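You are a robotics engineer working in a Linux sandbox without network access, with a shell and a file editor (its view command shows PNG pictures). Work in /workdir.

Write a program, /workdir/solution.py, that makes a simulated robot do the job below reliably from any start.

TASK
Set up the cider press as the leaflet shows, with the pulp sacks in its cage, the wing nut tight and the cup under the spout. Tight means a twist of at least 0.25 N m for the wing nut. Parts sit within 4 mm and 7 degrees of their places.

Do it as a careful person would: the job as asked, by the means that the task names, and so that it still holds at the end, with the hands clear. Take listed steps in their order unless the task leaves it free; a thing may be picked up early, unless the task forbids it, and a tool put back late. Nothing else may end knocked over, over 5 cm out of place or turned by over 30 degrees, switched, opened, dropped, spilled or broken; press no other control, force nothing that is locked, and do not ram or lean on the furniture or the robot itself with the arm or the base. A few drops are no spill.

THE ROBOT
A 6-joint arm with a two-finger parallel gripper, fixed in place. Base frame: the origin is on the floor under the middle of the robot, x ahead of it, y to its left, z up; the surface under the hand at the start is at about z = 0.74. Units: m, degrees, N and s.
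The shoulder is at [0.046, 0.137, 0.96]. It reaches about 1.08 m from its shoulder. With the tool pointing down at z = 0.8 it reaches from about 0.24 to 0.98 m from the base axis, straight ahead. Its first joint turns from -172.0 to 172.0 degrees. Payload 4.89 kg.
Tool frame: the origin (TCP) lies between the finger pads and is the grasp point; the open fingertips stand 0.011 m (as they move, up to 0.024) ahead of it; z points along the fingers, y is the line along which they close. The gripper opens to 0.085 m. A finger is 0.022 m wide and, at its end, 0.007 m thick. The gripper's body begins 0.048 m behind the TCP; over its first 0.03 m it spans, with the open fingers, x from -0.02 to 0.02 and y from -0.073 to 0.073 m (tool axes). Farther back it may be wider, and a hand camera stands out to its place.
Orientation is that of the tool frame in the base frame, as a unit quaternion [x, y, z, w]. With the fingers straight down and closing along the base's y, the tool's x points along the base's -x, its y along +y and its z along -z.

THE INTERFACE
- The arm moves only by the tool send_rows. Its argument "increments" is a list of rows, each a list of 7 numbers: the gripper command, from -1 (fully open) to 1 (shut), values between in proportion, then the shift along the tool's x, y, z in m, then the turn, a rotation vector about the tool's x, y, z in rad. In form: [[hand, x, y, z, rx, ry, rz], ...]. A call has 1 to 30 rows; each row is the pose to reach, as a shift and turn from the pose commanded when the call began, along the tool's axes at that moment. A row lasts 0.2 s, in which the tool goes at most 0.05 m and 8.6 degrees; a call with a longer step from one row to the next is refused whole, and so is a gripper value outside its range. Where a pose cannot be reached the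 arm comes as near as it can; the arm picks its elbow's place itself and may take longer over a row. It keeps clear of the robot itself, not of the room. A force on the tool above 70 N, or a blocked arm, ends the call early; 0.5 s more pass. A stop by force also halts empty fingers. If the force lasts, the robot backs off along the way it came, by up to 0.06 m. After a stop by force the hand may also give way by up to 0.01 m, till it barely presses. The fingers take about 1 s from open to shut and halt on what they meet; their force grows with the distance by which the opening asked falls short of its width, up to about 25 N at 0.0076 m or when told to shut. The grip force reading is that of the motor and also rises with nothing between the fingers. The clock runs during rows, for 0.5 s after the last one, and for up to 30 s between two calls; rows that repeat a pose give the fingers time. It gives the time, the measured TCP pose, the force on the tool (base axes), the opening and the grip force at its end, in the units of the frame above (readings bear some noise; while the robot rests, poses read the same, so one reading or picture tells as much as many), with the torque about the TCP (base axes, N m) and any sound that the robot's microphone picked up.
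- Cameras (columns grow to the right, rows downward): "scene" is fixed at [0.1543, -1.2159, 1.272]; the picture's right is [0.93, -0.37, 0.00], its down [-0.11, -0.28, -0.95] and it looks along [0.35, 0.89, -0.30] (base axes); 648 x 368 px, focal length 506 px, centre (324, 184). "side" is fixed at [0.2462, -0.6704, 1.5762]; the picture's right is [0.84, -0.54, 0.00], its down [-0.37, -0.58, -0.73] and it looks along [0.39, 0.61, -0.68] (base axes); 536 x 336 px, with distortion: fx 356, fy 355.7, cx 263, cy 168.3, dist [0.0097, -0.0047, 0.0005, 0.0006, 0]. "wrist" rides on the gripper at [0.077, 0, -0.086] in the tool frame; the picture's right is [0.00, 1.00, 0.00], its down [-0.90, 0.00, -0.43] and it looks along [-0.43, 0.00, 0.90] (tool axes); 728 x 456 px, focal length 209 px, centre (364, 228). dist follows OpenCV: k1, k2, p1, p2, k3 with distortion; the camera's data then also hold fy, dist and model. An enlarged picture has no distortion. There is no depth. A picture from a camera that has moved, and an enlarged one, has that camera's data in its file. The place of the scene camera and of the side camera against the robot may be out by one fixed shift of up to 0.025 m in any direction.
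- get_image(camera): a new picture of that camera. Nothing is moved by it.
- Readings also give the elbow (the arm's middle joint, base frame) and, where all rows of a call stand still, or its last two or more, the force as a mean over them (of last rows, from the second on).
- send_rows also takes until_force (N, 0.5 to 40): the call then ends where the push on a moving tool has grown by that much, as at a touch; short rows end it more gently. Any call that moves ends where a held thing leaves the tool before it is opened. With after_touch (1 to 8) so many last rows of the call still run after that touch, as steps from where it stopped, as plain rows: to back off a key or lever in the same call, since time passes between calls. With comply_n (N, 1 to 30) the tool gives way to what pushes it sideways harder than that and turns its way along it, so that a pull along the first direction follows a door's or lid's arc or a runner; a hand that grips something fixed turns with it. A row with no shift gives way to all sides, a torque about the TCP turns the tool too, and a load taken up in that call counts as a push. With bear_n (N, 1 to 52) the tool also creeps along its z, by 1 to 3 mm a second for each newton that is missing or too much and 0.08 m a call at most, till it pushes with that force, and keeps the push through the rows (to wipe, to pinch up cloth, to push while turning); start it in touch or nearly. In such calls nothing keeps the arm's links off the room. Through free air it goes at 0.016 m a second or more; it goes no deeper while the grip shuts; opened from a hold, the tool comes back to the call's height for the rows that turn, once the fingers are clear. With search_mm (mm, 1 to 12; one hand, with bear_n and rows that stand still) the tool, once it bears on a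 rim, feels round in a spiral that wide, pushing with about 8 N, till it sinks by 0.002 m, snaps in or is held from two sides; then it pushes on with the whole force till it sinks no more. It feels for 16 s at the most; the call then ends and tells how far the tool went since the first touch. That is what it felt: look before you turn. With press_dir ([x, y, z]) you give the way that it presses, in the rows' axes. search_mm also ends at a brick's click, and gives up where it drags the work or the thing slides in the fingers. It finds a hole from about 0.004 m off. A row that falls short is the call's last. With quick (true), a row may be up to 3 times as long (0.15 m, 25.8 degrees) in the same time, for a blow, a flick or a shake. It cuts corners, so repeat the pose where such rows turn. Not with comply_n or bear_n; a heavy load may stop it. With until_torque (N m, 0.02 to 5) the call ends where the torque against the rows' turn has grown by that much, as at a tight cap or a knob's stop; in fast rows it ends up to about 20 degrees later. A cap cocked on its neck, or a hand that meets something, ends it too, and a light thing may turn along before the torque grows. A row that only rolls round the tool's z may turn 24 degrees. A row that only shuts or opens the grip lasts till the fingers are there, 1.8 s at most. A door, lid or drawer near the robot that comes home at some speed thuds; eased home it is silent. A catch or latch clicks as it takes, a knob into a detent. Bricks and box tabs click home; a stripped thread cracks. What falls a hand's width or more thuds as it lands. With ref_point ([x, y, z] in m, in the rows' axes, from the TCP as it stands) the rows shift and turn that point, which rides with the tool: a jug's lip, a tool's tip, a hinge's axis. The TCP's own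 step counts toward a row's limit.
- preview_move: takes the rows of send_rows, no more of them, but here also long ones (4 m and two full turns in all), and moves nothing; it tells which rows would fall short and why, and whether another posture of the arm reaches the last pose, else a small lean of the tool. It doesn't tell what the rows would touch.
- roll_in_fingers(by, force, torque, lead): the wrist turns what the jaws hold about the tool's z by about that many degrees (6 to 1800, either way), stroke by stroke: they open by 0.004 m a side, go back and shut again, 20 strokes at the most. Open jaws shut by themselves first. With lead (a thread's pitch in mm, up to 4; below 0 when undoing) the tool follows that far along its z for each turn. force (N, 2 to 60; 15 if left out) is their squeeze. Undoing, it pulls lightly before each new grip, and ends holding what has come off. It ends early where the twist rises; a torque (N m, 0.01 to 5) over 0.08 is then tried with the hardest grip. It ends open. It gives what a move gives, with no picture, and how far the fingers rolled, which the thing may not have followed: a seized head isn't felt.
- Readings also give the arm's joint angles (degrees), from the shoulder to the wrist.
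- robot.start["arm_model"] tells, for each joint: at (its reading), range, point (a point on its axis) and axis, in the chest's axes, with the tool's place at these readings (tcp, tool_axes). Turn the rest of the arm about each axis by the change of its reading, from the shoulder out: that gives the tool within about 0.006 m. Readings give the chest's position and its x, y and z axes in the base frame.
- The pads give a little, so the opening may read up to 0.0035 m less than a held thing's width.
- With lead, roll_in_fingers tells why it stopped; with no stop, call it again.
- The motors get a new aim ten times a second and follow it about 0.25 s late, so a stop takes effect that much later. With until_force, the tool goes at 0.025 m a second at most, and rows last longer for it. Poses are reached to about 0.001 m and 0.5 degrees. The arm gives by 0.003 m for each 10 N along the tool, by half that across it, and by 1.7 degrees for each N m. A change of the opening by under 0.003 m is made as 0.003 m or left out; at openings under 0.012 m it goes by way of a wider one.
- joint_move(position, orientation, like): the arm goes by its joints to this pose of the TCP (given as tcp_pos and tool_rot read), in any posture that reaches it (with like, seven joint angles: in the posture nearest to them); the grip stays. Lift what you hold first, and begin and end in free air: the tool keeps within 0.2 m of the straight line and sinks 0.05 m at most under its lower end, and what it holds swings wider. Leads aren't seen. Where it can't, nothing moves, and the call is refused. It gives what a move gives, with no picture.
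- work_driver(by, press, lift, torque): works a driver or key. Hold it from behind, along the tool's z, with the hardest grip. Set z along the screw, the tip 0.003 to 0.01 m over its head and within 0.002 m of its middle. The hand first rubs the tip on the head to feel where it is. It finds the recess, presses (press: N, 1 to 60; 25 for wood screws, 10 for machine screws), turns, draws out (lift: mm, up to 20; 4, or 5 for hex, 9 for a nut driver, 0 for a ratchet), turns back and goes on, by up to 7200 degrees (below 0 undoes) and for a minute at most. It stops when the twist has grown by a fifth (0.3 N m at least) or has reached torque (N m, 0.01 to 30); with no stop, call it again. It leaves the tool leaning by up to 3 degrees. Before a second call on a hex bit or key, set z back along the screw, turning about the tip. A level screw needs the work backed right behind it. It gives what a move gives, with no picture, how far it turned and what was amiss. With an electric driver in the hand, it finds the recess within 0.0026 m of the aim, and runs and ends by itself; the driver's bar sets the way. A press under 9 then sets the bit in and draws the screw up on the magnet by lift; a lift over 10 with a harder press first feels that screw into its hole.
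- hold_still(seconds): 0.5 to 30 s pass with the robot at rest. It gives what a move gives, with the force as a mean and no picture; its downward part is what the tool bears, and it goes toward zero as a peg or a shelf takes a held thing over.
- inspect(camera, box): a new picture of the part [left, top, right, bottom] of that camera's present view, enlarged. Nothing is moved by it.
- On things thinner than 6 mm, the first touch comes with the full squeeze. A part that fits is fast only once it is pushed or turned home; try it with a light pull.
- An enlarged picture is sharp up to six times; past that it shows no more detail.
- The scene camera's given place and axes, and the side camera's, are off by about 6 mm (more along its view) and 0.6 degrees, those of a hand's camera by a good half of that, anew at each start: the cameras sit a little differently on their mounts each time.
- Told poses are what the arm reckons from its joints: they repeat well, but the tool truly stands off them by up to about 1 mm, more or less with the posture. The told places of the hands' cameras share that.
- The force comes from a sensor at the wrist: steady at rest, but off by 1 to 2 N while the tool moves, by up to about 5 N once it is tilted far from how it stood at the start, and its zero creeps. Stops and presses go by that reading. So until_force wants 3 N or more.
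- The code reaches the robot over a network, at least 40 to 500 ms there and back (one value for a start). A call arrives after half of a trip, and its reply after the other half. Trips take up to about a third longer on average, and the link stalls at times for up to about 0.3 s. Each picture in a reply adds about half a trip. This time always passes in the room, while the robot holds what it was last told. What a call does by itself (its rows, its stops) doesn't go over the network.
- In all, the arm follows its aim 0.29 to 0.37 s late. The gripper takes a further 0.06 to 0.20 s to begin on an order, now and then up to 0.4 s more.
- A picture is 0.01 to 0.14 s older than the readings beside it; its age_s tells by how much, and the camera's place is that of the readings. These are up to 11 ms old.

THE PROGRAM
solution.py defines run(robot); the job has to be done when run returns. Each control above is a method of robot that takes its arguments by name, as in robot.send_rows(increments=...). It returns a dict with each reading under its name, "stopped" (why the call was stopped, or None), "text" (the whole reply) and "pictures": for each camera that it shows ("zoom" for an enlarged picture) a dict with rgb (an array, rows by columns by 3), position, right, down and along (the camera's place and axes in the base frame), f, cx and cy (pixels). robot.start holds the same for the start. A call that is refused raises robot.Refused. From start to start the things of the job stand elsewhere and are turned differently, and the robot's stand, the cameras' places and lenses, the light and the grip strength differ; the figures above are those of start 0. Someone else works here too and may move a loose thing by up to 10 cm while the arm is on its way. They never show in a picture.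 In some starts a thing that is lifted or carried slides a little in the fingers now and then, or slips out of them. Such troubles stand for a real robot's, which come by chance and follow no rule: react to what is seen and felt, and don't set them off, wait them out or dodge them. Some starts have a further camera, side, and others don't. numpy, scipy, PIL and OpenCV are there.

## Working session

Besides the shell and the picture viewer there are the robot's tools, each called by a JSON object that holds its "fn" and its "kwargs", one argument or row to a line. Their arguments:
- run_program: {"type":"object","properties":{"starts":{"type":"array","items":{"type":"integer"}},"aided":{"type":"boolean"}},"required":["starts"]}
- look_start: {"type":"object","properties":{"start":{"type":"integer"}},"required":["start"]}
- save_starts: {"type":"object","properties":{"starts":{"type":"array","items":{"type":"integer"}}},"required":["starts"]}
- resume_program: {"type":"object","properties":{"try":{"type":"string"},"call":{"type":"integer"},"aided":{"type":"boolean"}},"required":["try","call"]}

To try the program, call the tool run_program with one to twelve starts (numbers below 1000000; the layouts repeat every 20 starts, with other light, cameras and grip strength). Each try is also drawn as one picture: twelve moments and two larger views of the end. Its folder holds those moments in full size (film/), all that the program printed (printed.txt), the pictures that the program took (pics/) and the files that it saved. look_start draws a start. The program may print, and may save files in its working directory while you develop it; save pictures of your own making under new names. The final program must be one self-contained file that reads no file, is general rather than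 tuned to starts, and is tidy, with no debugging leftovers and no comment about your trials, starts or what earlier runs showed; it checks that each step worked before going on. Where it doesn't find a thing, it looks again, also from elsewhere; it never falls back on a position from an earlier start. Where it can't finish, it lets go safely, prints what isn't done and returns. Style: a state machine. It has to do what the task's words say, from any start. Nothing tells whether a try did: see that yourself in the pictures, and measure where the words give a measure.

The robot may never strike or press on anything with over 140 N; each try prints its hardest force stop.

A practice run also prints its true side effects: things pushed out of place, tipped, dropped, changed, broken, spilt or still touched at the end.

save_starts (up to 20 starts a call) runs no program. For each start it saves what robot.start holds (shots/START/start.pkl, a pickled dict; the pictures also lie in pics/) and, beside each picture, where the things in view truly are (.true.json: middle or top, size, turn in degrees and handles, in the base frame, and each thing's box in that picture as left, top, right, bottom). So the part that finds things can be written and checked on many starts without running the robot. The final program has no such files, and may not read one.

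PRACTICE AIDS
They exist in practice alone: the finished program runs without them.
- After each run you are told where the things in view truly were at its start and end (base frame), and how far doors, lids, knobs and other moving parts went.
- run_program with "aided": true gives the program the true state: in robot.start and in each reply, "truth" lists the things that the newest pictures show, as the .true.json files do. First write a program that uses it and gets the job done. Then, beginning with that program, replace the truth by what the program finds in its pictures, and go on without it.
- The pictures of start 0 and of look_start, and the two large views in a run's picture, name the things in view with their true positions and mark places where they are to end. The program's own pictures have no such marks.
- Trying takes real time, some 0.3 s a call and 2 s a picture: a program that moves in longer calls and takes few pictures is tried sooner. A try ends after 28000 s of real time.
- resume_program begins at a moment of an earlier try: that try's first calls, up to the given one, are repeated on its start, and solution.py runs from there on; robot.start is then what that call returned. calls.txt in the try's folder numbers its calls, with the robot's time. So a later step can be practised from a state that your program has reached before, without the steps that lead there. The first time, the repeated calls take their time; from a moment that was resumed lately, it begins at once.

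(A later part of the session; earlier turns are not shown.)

```bash
cd /workdir; cat src/a_head.py src/b_solid.py src/c_hand.py src/c_models.py
```

```text
"""Sets up the cider press in the leaflet's order.

Every part has a small solid model. The hand camera finds the parts by matching the models' edges, a planner
chooses a grasp that is free and within reach both where the part lies and where it belongs, and a state machine
takes each part through find, grasp, carry, set down and check.
"""
import functools
import itertools

import cv2
import numpy as np
from numpy.lib.stride_tricks import sliding_window_view
from scipy.linalg import block_diag
from scipy.ndimage import maximum_filter
from scipy.spatial import ConvexHull, KDTree
from scipy.spatial.transform import Rotation

MM = 0.001
X, Y, Z = np.eye(3)


# ---------------------------------------------------------------------------------------------------------------
# Poses: 4 x 4 matrices, in metres
# ---------------------------------------------------------------------------------------------------------------

def pose(position=(0, 0, 0), rotation=None):
    matrix = np.eye(4)
    matrix[:3, 3] = position
    if rotation is not None:
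        matrix[:3, :3] = rotation
    return matrix


def turn(axis, degrees):
    return pose(rotation=Rotation.from_rotvec(np.radians(degrees) * unit(axis)).as_matrix())


def shift(x=0.0, y=0.0, z=0.0):
    return pose((x, y, z))


def inverse(matrix):
    return pose(-matrix[:3, :3].T @ matrix[:3, 3], matrix[:3, :3].T)


def apply(matrix, points):
    return np.asarray(points) @ matrix[:3, :3].T + matrix[:3, 3]


def unit(vector):
    vector = np.asarray(vector, float)
    return vector / np.maximum(np.linalg.norm(vector, axis=-1, keepdims=True), 1e-12)


def rotation_vector(matrix):
    return Rotation.from_matrix(matrix[:3, :3]).as_rotvec()


def twisted(matrix, twist, about):
    """The pose shifted by twist[:3] and turned by twist[3:] about a point, all in the outer frame."""
    rotation = Rotation.from_rotvec(twist[3:]).as_matrix()
    return pose(about + twist[:3] - rotation @ about, rotation) @ matrix


def twist_between(a, b):
    return np.r_[b[:3, 3] - a[:3, 3], rotation_vector(b @ inverse(a))]


def angle_between(a, b):
    return np.degrees(np.arccos(np.clip(unit(a) @ unit(b), -1, 1)))


def tilt_of(matrix):
    return angle_between(matrix[:3, 2], Z)


def yaw_of(matrix):
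    return np.degrees(np.arctan2(matrix[1, 0] - matrix[0, 1], matrix[0, 0] + matrix[1, 1]))


def wrapped(degrees, period=360):
    return (degrees + period / 2) % period - period / 2


def gap_between(a, b):
    """Distance and angle from one pose to another."""
    return np.linalg.norm(a[:3, 3] - b[:3, 3]), np.degrees(np.linalg.norm(rotation_vector(inverse(a) @ b)))


# ---------------------------------------------------------------------------------------------------------------
# Solid models: unions of convex pieces, given in millimetres
# ---------------------------------------------------------------------------------------------------------------

def box(x, y, z):
    return np.array(list(itertools.product(x, y, z)), float)


def arc(radius, z, start=0, end=360, count=25, centre=(0, 0)):
    angles = np.radians(np.linspace(start, end, count))
    return np.c_[centre[0] + radius * np.cos(angles), centre[1] + radius * np.sin(angles), np.full(count, z)]


def lathe(*profile, count=24, centre=(0, 0)):
    """Corners of a round piece from its (radius, height) pairs."""
    return np.vstack([arc(radius, z, count=count + 1, centre=centre)[:-1] for radius, z in profile])


def rod(start, end, radius):
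    axis = unit(np.subtract(end, start))
    across = unit(np.cross(axis, np.eye(3)[np.argmin(abs(axis))]))
    ring = arc(radius, 0, count=17)[:-1] @ np.array([across, np.cross(axis, across), axis])
    return np.vstack([ring + start, ring + end])


class Body:
    """Convex pieces, as the planes that bound them."""

    def __init__(self, planes):
        self.planes = np.vstack(planes)
        self.starts = np.cumsum([0] + [len(piece) for piece in planes[:-1]])

    def distance(self, points):
        """A lower bound of each point's distance from the body, negative inside."""
        heights = self.planes[:, :3] @ points.T + self.planes[:, 3:]
        return np.maximum.reduceat(heights, self.starts).min(0)

    def hides(self, points, eye, grow=-0.4 * MM):
        """Which points have the body between them and the eye."""
        at_points = self.planes[:, :3] @ points.T + (self.planes[:, 3:] - grow)
        slope = (self.planes[:, :3] @ eye + self.planes[:, 3] - grow)[:, None] - at_points
        crossing = -at_points / np.where(abs(slope) < 1e-12, 1e-12, slope)
        enter = np.maximum.reduceat(np.where(slope < 0, crossing, 0), self.starts)
        leave = np.minimum.reduceat(np.where(slope >= 0, crossing, 1), self.starts)
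        return (enter < leave).any(0)


def bounding_planes(corners):
    return np.unique(ConvexHull(corners).equations.round(7), axis=0)


class Shape(Body):
    """A body with points along its edges, for the camera to match, and points on its faces, with their paint.

    pieces: (corners, paint); a piece without paint is only an obstacle and shows no edges.
    marks: (polyline, normal) for edges that the pieces lack, such as the rim of a bore.
    cut: tells which points lie in a hollow of the pieces.
    """

    def __init__(self, pieces, marks=(), cut=None, pitch=2.5):
        super().__init__([bounding_planes(corners * MM) for corners, _ in pieces])
        edges, faces, paints = [], [], []
        for corners, paint in pieces:
            hull = ConvexHull(corners)
            spots = self._face_points(hull, 1.6 * pitch)
            faces.append(spots)
            paints += [paint or ''] * len(spots)
            if paint:
                edges += self._hull_edges(hull, pitch)
        edges, faces = np.vstack(edges or [np.zeros((0, 13))]), np.vstack(faces)
        exposed = self.distance((edges[:, :3] + 0.3 * unit(edges[:, 6:9] + edges[:, 9:12])) * MM) > 0
        outside = self.distance((faces[:, :3] + 0.3 * faces[:, 3:]) * MM) > 0
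        if cut:
            exposed &= ~cut(edges[:, :3])
            outside &= ~cut(faces[:, :3])
        lines = [self._along(a, b, normal, normal, True, pitch)
                 for line, normal in marks for a, b in zip(line, line[1:])]
        edges = np.vstack([edges[exposed]] + lines)
        self.points, self.tangents = edges[:, :3] * MM, edges[:, 3:6]
        self.sides, self.sharp = (edges[:, 6:9], edges[:, 9:12]), edges[:, 12] > 0
        self.skin, self.skin_normals = faces[outside, :3] * MM, faces[outside, 3:]
        self.paints = np.array(paints)[outside]
        corners = np.vstack([corners for corners, _ in pieces]) * MM
        self.vertices, self.corners = corners, corners[ConvexHull(corners).vertices]
        self.bounds = np.array([corners.min(0), corners.max(0)])
        self.middle = self.bounds.mean(0)
        self.radius = np.linalg.norm(corners - self.middle, axis=1).max()
        self.cloud = np.vstack([self.skin, corners])

    @staticmethod
    def _along(a, b, normal, other_normal, sharp, pitch):
        count = max(1, round(np.linalg.norm(b - a) / pitch))
        points = a + np.outer((np.arange(count) + 0.5) / count, b - a)
        return np.c_[points, np.tile(np.r_[unit(b - a), normal, other_normal, sharp], (count, 1))]

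    def _hull_edges(self, hull, pitch):
        normals = hull.equations[:, :3]
        for face, corner in itertools.product(range(len(normals)), range(3)):
            neighbour = hull.neighbors[face, corner]
            bend = normals[face] @ normals[neighbour]
            if neighbour > face and bend < 0.99995:
                a, b = hull.points[np.delete(hull.simplices[face], corner)]
                yield self._along(a, b, normals[face], normals[neighbour], bend < 0.8, pitch)

    @staticmethod
    def _face_points(hull, pitch):
        triangles = hull.points[hull.simplices]
        areas = np.linalg.norm(np.cross(triangles[:, 1] - triangles[:, 0], triangles[:, 2] - triangles[:, 0]), axis=1)
        count = max(8, int(hull.area / pitch ** 2))
        index = np.arange(count) + 0.5
        which = np.searchsorted(np.cumsum(areas) / areas.sum(), index / count)
        a, b = np.sqrt(index * 0.7548777 % 1), index * 0.5698403 % 1
        weights = np.c_[1 - a, a * (1 - b), a * b]
        return np.c_[np.einsum('nk,nkd->nd', weights, triangles[which]), hull.equations[which, :3]]

    def outline(self, eye):
        """Indices of the edge points that show from an eye given in the shape's own frame."""
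        sight = unit(eye - self.points)
        first, second = (np.sum(side * sight, 1) for side in self.sides)
        index = np.flatnonzero(np.where(self.sharp, np.maximum(first, second) > 0.05, first * second < 0))
        return index[~self.hides(self.points[index], eye)]


HANDS = {}


def fingertip_reach(opening):
    """How far the fingertips stand ahead of the TCP: the fingers swing forward as they close."""
    return (np.sqrt(57.5 ** 2 - (opening / MM / 2 - 5.7) ** 2) - 33.2) * MM


def hand_shape(opening, with_camera=True):
    """The gripper in the tool frame."""
    gap = round(max(opening, 0) / MM)
    key = gap, with_camera
    if key not in HANDS:
        y, tip = gap / 2, fingertip_reach(gap * MM) / MM
        swing = 1 - gap / 85
        elbow_y, elbow_z = 73 - 10 * swing ** 2, -92 + 26 * swing
        camera = [[x, side, z] for x, z in ((98, -107), (87, -85), (66, -96), (77, -117)) for side in (-12, 12)]
        pieces = [np.vstack([box((-18, 18), (-22, 22), (-49,)), box((-18, 18), (-42, 42), (-80, -104))]),
                  lathe((38, -103), (38, -200), count=12), box((-57, -33), (-13, 13), (-83, -120))]
        if with_camera:
            bracket = np.vstack([box((70,), (-6, 6), (-105, -114)), box((36,), (-6, 6), (-119, -128))])
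            pieces += [np.array(camera), bracket]
        for side in (1, -1):
            finger = [box((-11, 11), (y, y + 7), (tip, tip - 37.5)),
                      box((-8, 8), (y + 7, y + 13), (tip - 6, tip - 38)),
                      np.vstack([box((-14, 14), (y + 2, y + 14), (tip - 38,)),
                                 box((-14, 14), (y + 2, y + 30), (tip - 45, tip - 52))]),
                      np.vstack([box((-19.5, 19.5), (y + 2, y + 13), (tip - 45,)),
                                 box((-19.5, 19.5), (6, 20), (-80,))]),
                      np.vstack([box((-11, 11), (y + 19, y + 30), (tip - 50,)),
                                 box((-11, 11), (elbow_y - 14, elbow_y), (elbow_z + 3, elbow_z - 6))])]
            pieces += [piece * (1, side, 1) for piece in finger]
        HANDS[key] = Shape([(piece, None) for piece in pieces], pitch=4)
    return HANDS[key]


def band(radius, z, start=0, end=360, count=25):
    """A mark that runs round an upright wall."""
    line = arc(radius, z, start, end, count)
    return [(line[i:i + 2], unit((line[i] + line[i + 1]) * (1, 1, 0))) for i in range(count - 1)]


def bore(radius, top, bottom=0, centre=(0, 0)):
    return [(arc(radius, top, centre=centre), Z), (arc(radius, bottom, centre=centre), -Z)]


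def stand_shape():
    """Origin on the table under the spindle, x away from the spout."""
    pieces = [(box((-162.5, 97.5), (-99.7, 99.7), (0, 15.3)), 'wood'),
              (lathe((87.7, 86), (87.7, 91.7), count=48), 'red'),
              (lathe((5.8, 91.7), (5.8, 242.5), (4, 247)), 'steel'),
              (rod((-86, 0, 89), (-114, 0, 84), 4.5), None), (rod((-112, 0, 86), (-114, 0, 72), 4.5), None)]
    for start in np.arange(0, 360, 22.5):
        wall = [arc(87.7, z, start, start + 22.5, 4) for z in (91.7, 109.8)]
        pieces.append((np.vstack(wall + [arc(84.6, z, start, start + 22.5, 2) for z in (91.7, 109.8)]), None))
    for angle in (0, 120, -120):
        pieces.append((apply(turn(Z, angle), rod((80, 0, 15), (62, 0, 86), 7)), None))
    marks = [(arc(87.7, 109.8, count=49), Z), (arc(84.1, 109.8, count=49), Z),
             (arc(28.5, 15.4, count=37, centre=(-129.4, 0)), Z), (arc(4, 91.8, count=13, centre=(-79.1, 0)), Z)]
    return Shape(pieces, marks, cut=lambda p: (abs(p[:, 2] - 91.7) < 0.1) & (np.hypot(p[:, 0], p[:, 1]) > 84))


def wheel_shape(radius, thickness, hub, height, paint, grooves=0):
    marks = bore(6.7, height) + [(arc(hub + 0.1, thickness + 0.1), Z)]
    for index in range(grooves):
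        marks.append((apply(turn(Z, 360 * index / grooves), [(19, 0, thickness), (61, 0, thickness)]), Z))
    return Shape([(lathe((radius, 0), (radius, thickness), count=48), paint),
                  (lathe((hub, thickness), (hub, height)), paint)], marks, cut=within(6.7))


def within(radius):
    return lambda points: np.hypot(points[:, 0], points[:, 1]) < radius


def cage_shape(eye_top):
    """Origin on the cage's axis; the slats stand on the +x side."""
    slat = box((66, 73.6), (-8, 8), (0, 100))
    pieces = [(apply(turn(Z, angle), slat), 'brown') for angle in range(-80, 81, 20)]
    marks = [mark for z in (25, 37, 78.7, 90.3) for mark in band(75.5, z, -82, 82, 41)]
    for y in (-86.8, 86.8):
        pieces.append((lathe((7.7, eye_top - 10.3), (7.7, eye_top), centre=(0, y), count=20), 'red'))
        marks += bore(3.8, eye_top, eye_top - 10.3, centre=(0, y))
    return Shape(pieces, marks, cut=lambda p: np.hypot(p[:, 0], abs(p[:, 1]) - 86.8) < 3.8, pitch=3)


def sack_shape():
    section = np.vstack([arc(61, 0, -71.5, 71.5, 13, centre=(-0.3, 0)), [(15.7, 50, 0), (15.7, -50, 0)]])
    core = np.array([37, 0, 0])
    layers = [(0.87, 0), (1, 11.7), (1, 58.3), (0.87, 70)]
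    return Shape([(np.vstack([(section - core) * scale + core + (0, 0, z) for scale, z in layers]), 'sack')])


def plank_shape():
    marks = [(arc(13.1, 14.2, -86, 86, 13), Z), (arc(13.1, 0, -86, 86, 13), -Z)]
    return Shape([(np.vstack([arc(63.4, z, -88.7, 88.7) for z in (0, 14.2)]), 'wood'),
                  (box((28.6, 55.8), (-6.8, 6.8), (14.2, 30)), 'wood')], marks, cut=within(13.1))


def nut_shape():
    wing = [(x, y, z) for x in (-2.9, 2.9) for y, z in ((14, 4.7), (40.6, 13.6), (40.6, 28), (38, 31.5), (25.5, 31.5),
                                                        (14, 21.6))]
    return Shape([(lathe((15.8, 0), (15.8, 22)), 'brass'), (np.array(wing), 'brass'),
                  (np.array(wing) * (1, -1, 1), 'brass')], bore(6.5, 22), cut=within(6.5))


PIN = [(lathe((2.9, 0), (2.9, 68.5), count=16), 'mirror'), (lathe((6.7, 68.5), (6.7, 91.4), count=20), 'black')]
HOLDER = [(lathe((9.9, -1), (9.9, 35)), 'steel')]
SHAPES = {
    'stand': stand_shape(),
    'disc': wheel_shape(64.4, 7.8, 13.8, 23.8, 'wood', grooves=12),
    'sleeve': Shape([(lathe((10.9, 0), (10.9, 84)), 'steel')], bore(6.6, 84), cut=within(6.6), pitch=2),
    'low half': cage_shape(36),
    'high half': cage_shape(90),
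    'pin': Shape(PIN, pitch=1.5),
    'housed pin': Shape(PIN + HOLDER, bore(4.3, 35)[:1], pitch=1.5),
    'sack': sack_shape(),
    'plank': plank_shape(),
    'block': Shape([(box((-44.7, 44.7), (-12.8, 12.8), (0, 25.8)), 'wood')]),
    'plate': wheel_shape(41.8, 6.7, 15.6, 21.8, 'red'),
    'nut': nut_shape(),
    'cup': Shape([(lathe((22.1, 0), (25.4, 47.5)), 'cream')],
                 [(arc(22.1, 47.5), Z)] + band(25, 38) + band(25.4, 44), cut=lambda p: within(22)(p) & (p[:, 2] > 1)),
    'holder': Shape(HOLDER, cut=within(4.3), pitch=2),
    'peg': Shape([(lathe((5.5, 0), (5.5, 22)), 'steel')], pitch=1.5),
    'mats': Shape([(box((-160, 160), (y - 160, y + 160), (0, 11)), 'mat') for y in (-290, 290)], pitch=5),
    'table': Shape([(box((-900, 900), (-900, 900), (-50, 0)), None)], pitch=200),
    'leaflet': Shape([(np.vstack([box((175, 450), (-500, -10), (0,)), box((335, 450), (-500, -10), (300,))]), None)],
                     pitch=50),
    'cloth': Shape([(np.vstack([box((165, 400), (10, 320), (0,)), box((205, 400), (10, 320), (90,))]), None)],
                   pitch=50),
}
```

```bash
cd /workdir; cat src/d_vision.py src/e_arm.py src/f_world.py
```

```text
# ---------------------------------------------------------------------------------------------------------------
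# Matching models to pictures
# ---------------------------------------------------------------------------------------------------------------

CAMERA_MOUNT = pose((0.077, 0, -0.0865)) @ turn(Y, -25.5) @ turn(Z, 90)
SIZE_DOUBT = 0.012


class View:
    """A picture of the hand camera, with the tool's pose and the fingers' opening at that moment."""

    def __init__(self, picture, opening, mount=CAMERA_MOUNT):
        axes = np.column_stack([picture['right'], picture['down'], picture['along']])
        told = pose(picture['position'], Rotation.from_matrix(axes).as_matrix())
        self.tool = told @ inverse(CAMERA_MOUNT)
        self.mount, self.opening = mount, opening
        self.focal, self.centre = picture['f'], np.array([picture['cx'], picture['cy']]) - 0.5
        self.rgb = picture['rgb']
        self.size = np.array(self.rgb.shape[1::-1])
        self._blurred = {}

    @property
    def camera(self):
        return self.tool @ self.mount

    def project(self, points):
        """Pixels and depths of points."""
        local = apply(inverse(self.camera), points)
        depth = np.maximum(local[..., 2], 1e-3)
        return self.centre + self.focal * local[..., :2] / depth[..., None], depth

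    def contains(self, pixels, border=3):
        return np.all((pixels >= border) & (pixels < self.size - border), axis=-1)

    def blurred(self, sigma):
        """The picture on a scale that evens out the contrast of light and dark parts."""
        level = max(0, round(2 * np.log2(max(sigma, 0.1) / 0.8)))
        if level not in self._blurred:
            image = np.log(self.rgb.astype(np.float32) + 30)
            self._blurred[level] = cv2.GaussianBlur(image, (0, 0), 0.8 * 2 ** (level / 2))
        return self._blurred[level]

    def sample(self, pixels, sigma):
        pixels = pixels.astype(np.float32)
        return cv2.remap(self.blurred(sigma), pixels[..., 0], pixels[..., 1], cv2.INTER_LINEAR,
                         borderMode=cv2.BORDER_REPLICATE)

    def unhidden(self, points, others):
        """Which points lie in the picture with neither the hand nor another body in front of them."""
        seen = self.contains(self.project(points)[0])
        eye = self.camera[:3, 3]
        blockers = [(shape, place, 0.0) for shape, place in others]
        blockers.append((hand_shape(self.opening, with_camera=False), self.tool, 1.5 * MM))
        for shape, place, grow in blockers:
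            index = np.flatnonzero(seen)
            rays = unit(points[index] - eye)
            index = index[np.linalg.norm(np.cross(rays, apply(place, shape.middle) - eye), axis=1) < shape.radius]
            if len(index):
                back = inverse(place)
                seen[index] = ~shape.hides(apply(back, points[index]), apply(back, eye), grow - 0.4 * MM)
        return seen


class EdgeSearch:
    """The edges that one picture shows across a model's outline, up to a reach on either side."""

    STEPS = 10

    def __init__(self, view, shape, place, reach, others=(), most=400):
        index = shape.outline(apply(inverse(place), view.camera[:3, 3]))
        index = index[np.linspace(0, len(index) - 1, min(most, len(index))).astype(int)]
        self.expected = len(index)
        index = index[view.unhidden(apply(place, shape.points[index]), others)]
        points = apply(place, shape.points[index])
        pixels, depth = view.project(points)
        along = view.project(points + MM * shape.tangents[index] @ place[:3, :3].T)[0] - pixels
        usable = np.linalg.norm(along, axis=1) > 0.25 * MM * view.focal / depth
        self.view, self.index, self.points = view, index[usable], shape.points[index[usable]]
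        self.pixels, along = pixels[usable], unit(along[usable])
        self.normals = along @ np.array([[0, 1], [-1, 0]])
        self.scale = depth[usable] / view.focal
        if not len(self.index):
            self.offsets, self.strength = np.zeros((2, 0, 2 * self.STEPS + 1))
            return
        step = max(0.7, reach / np.median(self.scale) / self.STEPS)
        grid = step * np.arange(-self.STEPS - 2, self.STEPS + 3)
        line = self.pixels[:, None] + grid[:, None] * self.normals[:, None]
        left, middle, right = (view.sample(line + side * max(step, 1.5) * along[:, None], 0.6 * step)
                               for side in (-1, 0, 1))
        colours = (left + middle + right) / 3
        across = np.linalg.norm(colours[:, 2:] - colours[:, :-2], axis=2)
        lengthwise = np.linalg.norm(right - left, axis=2)[:, 2:-2] * min(1, step / 1.5)
        before, slope, after = across[:, :-2], across[:, 1:-1], across[:, 2:]
        peak = (slope >= before) & (slope > after)
        contrast = np.maximum(slope - 1.5 * lengthwise - 0.01, 0)
        self.strength = peak * contrast ** 2 / (contrast ** 2 + 0.08 ** 2)
        between = 0.5 * (after - before) / np.maximum(2 * slope - before - after, 1e-6)
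        self.offsets = (grid[2:-2] + step * peak * between) * self.scale[:, None]

    def match(self, place, sigma):
        """For each point: where it is, how far off its edge lies, how sure that is, and which way closes the gap."""
        view = self.view
        points = apply(place, self.points)
        pixels, _ = view.project(points)
        moved = np.sum((pixels - self.pixels) * self.normals, 1) * self.scale
        misses = self.offsets - moved[:, None]
        votes = self.strength * np.exp(-0.5 * (misses / sigma) ** 2)
        total = votes.sum(1)
        lean = np.sum((pixels - view.centre) * self.normals, 1) / view.focal
        directions = np.c_[self.normals, -lean] @ view.camera[:3, :3].T
        return points, (votes * misses).sum(1) / (total + 1e-9), total / (total + 0.25), directions

    def support(self, place, sigma):
        """For each point, how clearly an edge lies on it, from 0 to 1."""
        moved = np.sum((self.view.project(apply(place, self.points))[0] - self.pixels) * self.normals, 1) * self.scale
        return (self.strength * np.exp(-0.5 * ((self.offsets - moved[:, None]) / sigma) ** 2)).max(1)

    def evenness(self, place, sigma):
        """The share of the edges that show, marked down where those of one direction are missing."""
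        support = self.support(place, sigma)
        weights = (self.normals @ arc(1, 0, 0, 157.5, 8)[:, :2].T) ** 4
        return np.sqrt(support.sum() / max(len(support), 1) * np.min(support @ weights / (weights.sum(0) + 1e-9)))


def solve_step(blocks, prior, offset):
    """One least-squares step from (Jacobian, misses, weights) blocks and a prior that lies at an offset."""
    normal, right = prior.copy(), prior @ offset
    for jacobian, misses, weights in blocks:
        normal += jacobian.T @ (weights[:, None] * jacobian)
        right += jacobian.T @ (weights * misses)
    return np.linalg.solve(normal, right)


def stiffness(shifts, turns, axes=np.eye(3)):
    """The prior for a pose that may be off by so many millimetres and degrees along and about the axes."""
    frame = np.kron(np.eye(2), axes)
    return frame @ np.diag(np.r_[np.multiply(shifts, MM), np.radians(turns)] ** -2.0) @ frame.T


def lever(points, about, directions):
    return np.c_[directions, np.cross(points - about, directions)]


def fit(views, shape, place, others=(), reaches=(6, 3, 1.5), prior=stiffness((20, 20, 8), (8, 8, 30)), most=300,
        in_sight=0.2):
    """Moves a model from a guess onto its edges in the pictures. Gives its pose and the share of edges that show.

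    Where less than a share in_sight of its outline is unhidden, the rest of that share counts as missing.
    """
    guess, prior = place, block_diag(prior, SIZE_DOUBT ** -2)
    for reach in np.multiply(reaches, MM):
        searches = [EdgeSearch(view, shape, place, reach, others, most) for view in views]
        for sigma in reach / np.array([2, 2, 2.5, 3, 3.5, 4]):
            middle, blocks = apply(place, shape.middle), []
            for search in searches:
                points, misses, weights, directions = search.match(place, sigma)
                growth = np.sum(directions * (points - middle), 1)
                blocks.append((np.c_[lever(points, middle, directions), growth], 1.4 * misses,
                               weights * 40 / max(search.expected, 40) / sigma ** 2))
            offset = np.r_[apply(guess, shape.middle) - middle, rotation_vector(guess @ inverse(place)), 0]
            place = twisted(place, solve_step(blocks, prior, offset)[:6], middle)
    counts = [len(search.points) for search in searches]
    shares = [search.evenness(place, sigma + 0.3 * MM) for search in searches]
    return place, np.dot(counts, shares) / max(sum(counts), in_sight * sum(search.expected for search in searches), 1)


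def calibrate(views, trusts, shape, place):
    """Fits a level model and the camera's seat on the hand together. Gives both, and each view's support.

    The views get the new seat.
    """
    mount, moved = CAMERA_MOUNT, np.zeros(12)
    for view in views:
        view.mount = mount
    prior = np.zeros((12, 12))
    prior[:6, :6], prior[6:, 6:] = stiffness((50, 50, 10), (0.05, 0.05, 20)), stiffness((5, 5, 5), (0.6, 0.6, 0.6))
    for reach in np.array([16, 10, 6, 3, 1.5, 1.2]) * MM:
        searches = [EdgeSearch(view, shape, place, reach, most=900) for view in views]
        for sigma in reach / np.array([2, 2, 2, 2.5, 2.5, 3, 3.5, 4]):
            blocks = []
            for search, trust in zip(searches, trusts):
                points, misses, weights, directions = search.match(place, sigma)
                camera = search.view.camera
                seat = -lever(points, camera[:3, 3], directions) @ np.kron(np.eye(2), camera[:3, :3])
                blocks.append((np.c_[lever(points, place[:3, 3], directions), seat], 1.4 * misses,
                               weights * trust / sigma ** 2))
            step = solve_step(blocks, prior, -moved)
            moved += step
            place, mount = twisted(place, step[:6], place[:3, 3]), mount @ twisted(pose(), step[6:], np.zeros(3))
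            for view in views:
                view.mount = mount
    return place, mount, [search.support(place, 0.7 * MM).sum() / max(len(search.points), 1) for search in searches]


# ---------------------------------------------------------------------------------------------------------------
# The arm
# ---------------------------------------------------------------------------------------------------------------

WIDEST = 0.085
TOOL_DOWN = turn(Y, 180)


class Kinematics:
    """Joint angles and link positions of the arm, in the posture that it starts in."""

    def __init__(self, start):
        model = start['arm_model']
        joints = [0, 1, 3, 4, 5, 6]
        points, axes = np.array(model['point'])[joints], np.array(model['axis'])[joints]
        self.base = np.array(start['chest position']) + points[0]
        self.upper, self.fore = (np.linalg.norm(np.cross(points[i + 1] - points[i], axes[1])) for i in (1, 2))
        self.link = np.linalg.norm(np.cross(points[4] - points[5], axes[5]))
        self.hand = np.linalg.norm(np.cross(model['tcp'] - points[4], axes[4]))
        self.offsets = (points[1:5] - points[0]) @ axes[1]
        self.limits = np.array(model['range'])[joints] + (5, -5)
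        self.limits[2, 0], self.limits[4] = 16, (22, 158)

    def _frames(self, position, direction):
        """The wrist's centre, the direction of the arm's plane, its normal, and the last link before the wrist."""
        wrist = position - self.hand * direction - self.base
        sine = np.clip(self.offsets[3] / max(np.hypot(*wrist[:2]), 1e-6), -1, 1)
        heading = np.arctan2(wrist[1], wrist[0]) - np.arcsin(sine)
        normal = np.array([-np.sin(heading), np.cos(heading), 0])
        return wrist, heading, normal, unit(np.cross(direction, normal))

    def solve(self, tool, slack=0):
        """The six joint angles at a pose of the tool, or None where one is over its limit by more than the slack."""
        wrist, heading, normal, link = self._frames(tool[:3, 3], tool[:3, 2])
        outward = np.cross(normal, Z)
        out, up = (wrist - self.link * link) @ outward, (wrist - self.link * link)[2]
        cosine = (out ** 2 + up ** 2 - self.upper ** 2 - self.fore ** 2) / (2 * self.upper * self.fore)
        if abs(cosine) >= 1:
            return None
        elbow = np.arccos(cosine)
        shoulder = np.arctan2(out, up) - np.arctan2(self.fore * np.sin(elbow), self.upper + self.fore * cosine)
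        angles = np.degrees([heading, shoulder, elbow, shoulder + elbow + np.arctan2(link[2], link @ outward),
                             np.arccos(np.clip(tool[:3, 2] @ normal, -1, 1)),
                             np.arctan2(link @ tool[:3, 1], -link @ tool[:3, 0])])
        return angles if np.all((angles + slack > self.limits[:, 0]) & (angles - slack < self.limits[:, 1])) else None

    def roll(self, tool):
        link = self._frames(tool[:3, 3], tool[:3, 2])[3]
        return np.degrees(np.arctan2(link @ tool[:3, 1], -link @ tool[:3, 0]))

    def rolled(self, position, direction, roll):
        """The tool's pose with its last joint at the given angle."""
        link = self._frames(position, direction)[3]
        return pose(position, np.column_stack([-link, np.cross(link, direction), direction])) @ turn(Z, roll)

    def spheres(self, tool, angles):
        """Centres of balls of 55 mm radius that cover the forearm and the wrist."""
        wrist, _, normal, link = self._frames(tool[:3, 3], tool[:3, 2])
        lean = np.radians(angles[1])
        elbow = self.upper * (np.cross(normal, Z) * np.sin(lean) + Z * np.cos(lean)) + self.offsets[1] * normal
        bend = wrist - self.link * link
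        end = bend + (self.offsets[2] - self.offsets[3]) * normal
        return self.base + np.vstack([np.linspace(elbow, end, 12), np.linspace(end - 0.02 * normal, bend, 4),
                                      np.linspace(bend - 0.02 * link, wrist + 0.02 * link, 5),
                                      [wrist - 0.02 * tool[:3, 2], wrist + 0.03 * tool[:3, 2]]])

    def between(self, start, end, step=0.04, angle=7.0):
        """Poses along a straight line, with the last joint turning the way that its range allows."""
        rolls = self.roll(start), self.roll(end)
        swing = angle_between(start[:3, 2], end[:3, 2])
        count = int(max(gap_between(start, end)[0] / step, (swing + abs(rolls[1] - rolls[0])) / angle))
        return [self.rolled(start[:3, 3] + share * (end[:3, 3] - start[:3, 3]),
                            unit(start[:3, 2] + share * (end[:3, 2] - start[:3, 2])),
                            rolls[0] + share * (rolls[1] - rolls[0]))
                for share in np.linspace(0, 1, count + 2)[1:]]


def straight(start, end, step=0.04, angle=7.0):
    """Poses along the shortest way from one pose to another."""
    distance, swing = gap_between(start, end)
    count = int(max(distance / step, swing / angle)) + 1
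    return [twisted(start, twist_between(start, end) * (index + 1) / count, start[:3, 3]) for index in range(count)]


class Arm:
    """Sends poses of the tool as rows. It keeps the latest readings and the pose last commanded, its aim."""

    def __init__(self, robot):
        self.robot = robot
        self.kinematics = Kinematics(robot.start)
        self.asked_opening = WIDEST
        self.mount = CAMERA_MOUNT
        self.read(robot.start)

    def read(self, reply, aim=None):
        self.tool = pose(reply['tcp_pos'], Rotation.from_quat(reply['tool_rot']).as_matrix())
        self.opening, self.force = reply['finger_gap'], np.array(reply['force'])
        self.torque = np.array(reply['wrist_torque'])
        if aim is None or reply['stopped'] or max(np.divide(gap_between(aim, self.tool), (3 * MM, 1.5))) > 1:
            self.aim = self.tool
        else:
            self.aim = twisted(aim, 0.3 * twist_between(aim, self.tool), aim[:3, 3])
        return reply['stopped']

    def rows(self, path):
        """The poses as rows, with turns that run on past half a circle without a jump to the other side."""
        command, rows, last = float(np.clip(1 - 2 * self.asked_opening / WIDEST, -1, 1)), [], np.zeros(3)
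        for step in inverse(self.aim) @ np.array(path):
            short = rotation_vector(step)
            last = min(short, short - 2 * np.pi * unit(short), key=lambda way: np.linalg.norm(way - last))
            rows.append([command] + np.r_[step[:3, 3], last].tolist())
        return rows

    def send(self, path, **options):
        return self.read(self.robot.send_rows(increments=self.rows(path), **options), path[-1])

    def reaches(self, path):
        """Whether the robot itself finds the poses within its reach."""
        path = path[::-1][::1 + len(path) // 30][::-1]
        return 'every row is in reach' in self.robot.preview_move(increments=self.rows(path))['text']

    def follow(self, path, **options):
        """Runs through the poses and tells why the arm stopped early, if it did."""
        while path:
            path = [tool for a, b in zip([self.aim] + path, path) for tool in straight(a, b, 0.048, 8.3)]
            count = next((index for index, tool in enumerate(path) if gap_between(self.aim, tool)[1] > 165), 30)
            count = min(count, 30)
            if stopped := self.send(path[:count], **options):
                return stopped
            path = path[count:]
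        return None

    def set_opening(self, opening):
        self.asked_opening = opening
        self.send([self.aim])

    def picture(self, points=None):
        """A picture of the hand camera, enlarged round the points."""
        whole = self.robot.start['pictures']['wrist']
        size = np.array(whole['rgb'].shape[1::-1])
        if points is not None:
            local = apply(inverse(self.tool @ self.mount), points)
            pixels = whole['f'] * local[:, :2] / np.maximum(local[:, 2:], 0.01) + (whole['cx'], whole['cy'])
            pixels = np.clip(pixels, 0, size)
            span = size * max(np.max(np.ptp(pixels, axis=0) / size), 1 / 6)
            if span[0] < 0.9 * size[0]:
                corner = np.clip((pixels.min(0) + pixels.max(0) - span) / 2, 0, size - span)
                reply = self.robot.inspect(camera='wrist', box=np.r_[corner, corner + span].round().tolist())
                return View(reply['pictures']['zoom'], self.opening, self.mount)
        return View(self.robot.get_image(camera='wrist')['pictures']['wrist'], self.opening, self.mount)


def viewpoints(target, distance, lean, bearing, yaw):
    """Poses of the tool, best first, for looking at a target along a line that leans toward a bearing."""
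    sight = turn(Z, bearing) @ turn(Y, -lean) @ turn(Z, yaw - bearing) @ TOOL_DOWN
    outward = np.cross(target, Z)
    for scale, (extra, pitch) in itertools.product((1, 0.85, 1.2, 0.7, 1.45), ((0, 6), (10, 0), (20, 0))):
        tool = turn(outward, extra) @ sight @ turn(Y, pitch)
        eye = target - scale * distance * sight[:3, 2]
        yield shift(*(eye - tool[:3, :3] @ CAMERA_MOUNT[:3, 3])) @ tool


# ---------------------------------------------------------------------------------------------------------------
# What stands where
# ---------------------------------------------------------------------------------------------------------------

HALVES = ('low half', 'high half')
BULKY = ('table', 'mats', 'leaflet', 'cloth')
MAT_TOP, CAGE_TOP, SPINDLE_TIP = 12 * MM, 190 * MM, 247 * MM


class Thing:
    def __init__(self, kind, place):
        self.kind, self.shape, self.place = kind, SHAPES[kind], place
        self.step, self.tries, self.corrections, self.grasps_tried = None, 0, 0, []

    @property
    def middle(self):
        return apply(self.place, self.shape.middle)

    @property
    def corners(self):
        return apply(self.place, self.shape.corners)

    @property
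    def fallen(self):
        return tilt_of(self.place) > 45

    def overlaps(self, shape, place):
        """Whether a body would lie partly inside this thing."""
        if np.linalg.norm(self.middle - apply(place, shape.middle)) > self.shape.radius + shape.radius:
            return False
        return np.mean(self.shape.distance(apply(inverse(self.place) @ place, shape.skin[::5])) < 0.5 * MM) > 0.15


class World:
    """The stand, the fixtures round it and the parts, each with its latest known pose.

    The bench is the frame of the fixtures, midway between the two mats.
    """

    def __init__(self, stand):
        self.stand = Thing('stand', stand)
        self.table, self.bench = stand[2, 3], shift(*stand[:3, 3]) @ shift(-15 * MM)
        self.things = [self.stand, Thing('table', stand)]

    def of_kind(self, *kinds):
        return [thing for thing in self.things if thing.kind in kinds]

    def loose(self, *kinds):
        """The parts of these kinds, or of any, that have no seat yet."""
        return [thing for thing in self.of_kind(*kinds or PINCHES) if thing.step is None]

    def add(self, kind, place):
        """Takes note of a part. A pin that stands upright does so in a holder."""
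        self.things.append(Thing(kind, place))
        if kind == 'pin' and tilt_of(place) < 20:
            if not any(gap_between(holder.place, place)[0] < 0.02 for holder in self.of_kind('holder')):
                self.things.append(Thing('holder', shift(*place[:3, 3])))

    def patches(self):
        """The corners of the table's two halves, on which loose parts lie."""
        return [apply(self.bench, box((-0.33, 0.23), (y - 0.22, y + 0.22), (0,))) for y in (-0.29, 0.29)]

    def furnish(self, bench):
        self.bench = bench
        self.things += [Thing(kind, bench) for kind in ('mats', 'leaflet', 'cloth')]

    def move_stand(self, place):
        change = place @ inverse(self.stand.place)
        for thing in self.things:
            if thing is self.stand or thing.step:
                thing.place = change @ thing.place

    def free_spots(self, part, rest, *ignored):
        """Frames on the table or a mat that have room for a part in a resting pose: a few for each way it may face."""
        others = KDTree(np.vstack([apply(inverse(self.bench) @ place, shape.cloud)[:, :2]
                                   for shape, place in self.bodies(*ignored)]))
        spots, frames = box(np.arange(-0.26, 0.13, 0.02), np.arange(-0.44, 0.45, 0.02), (0,)), []
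        for yaw in (turn(Z, angle) for angle in range(0, 360, 30)):
            points = spots[:, None] + apply(yaw @ rest, part.shape.cloud[::1 + len(part.shape.cloud) // 120])
            feet = abs(points[:, points[0, :, 2] < MAT_TOP + 2 * MM])
            off_mat = np.maximum(feet[..., 0], abs(feet[..., 1] - 0.29)) - 0.16
            on_mat, on_table = off_mat.max(1) < -5 * MM, off_mat.min(1) > 10 * MM
            room = others.query(points[..., :2], distance_upper_bound=0.08)[0].min(1).clip(0, 0.08)
            room *= (on_mat | on_table) & (points[..., 0].min(1) > -0.3) & (points[..., 0].max(1) < 0.16)
            for _ in range(4):
                best = np.argmax(room - 0.01 * np.linalg.norm(spots, axis=1))
                if room[best] > 18 * MM:
                    frames.append(self.bench @ shift(*spots[best] + on_mat[best] * MAT_TOP * Z) @ yaw)
                room *= np.linalg.norm(spots - spots[best], axis=1) > 0.1
        return frames

    def bodies(self, *ignored):
        """What may hide a part from the camera."""
        return [(thing.shape, thing.place) for thing in self.things if thing not in ignored and thing.kind not in BULKY]

    def clearance(self, shape, place, ignored=(), far=20 * MM):
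        """The distance from a body to the nearest thing, up to a limit."""
        nearest, back, middle = far, inverse(place), apply(place, shape.middle)
        for thing in self.things:
            if thing in ignored or np.linalg.norm(thing.middle - middle) > thing.shape.radius + shape.radius + nearest:
                continue
            if thing.kind in BULKY:
                distances = thing.shape.distance(apply(inverse(thing.place) @ place, shape.vertices))
            else:
                points = apply(back @ thing.place, thing.shape.cloud)
                near = np.all((points > shape.bounds[0] - nearest) & (points < shape.bounds[1] + nearest), axis=1)
                distances = shape.distance(points[near]) if near.any() else [nearest]
            nearest = min(nearest, np.min(distances))
        return nearest

    def overhung(self, shape, place, ignored=(), margin=0.5 * MM):
        """Whether a body would meet something on its way straight up."""
        back, middle = inverse(place), apply(place, shape.middle)
        floor = apply(place, shape.corners)[:, 2].min()
        for thing in self.things:
            if thing not in ignored and thing.kind not in BULKY:
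                points = apply(thing.place, thing.shape.cloud)
                points = points[(points[:, 2] > floor) & (np.hypot(*(points - middle)[:, :2].T) < shape.radius)]
                if len(points) and shape.hides(apply(back, points), apply(back, middle - 100 * Z), margin).any():
                    return True
        return False

    def arm_clearance(self, centres):
        return min(thing.shape.distance(apply(inverse(thing.place), centres)).min() for thing in self.things
                   if thing.kind in BULKY or np.linalg.norm(centres - thing.middle, axis=1).min()
                   < thing.shape.radius + 0.08) - 55 * MM
```

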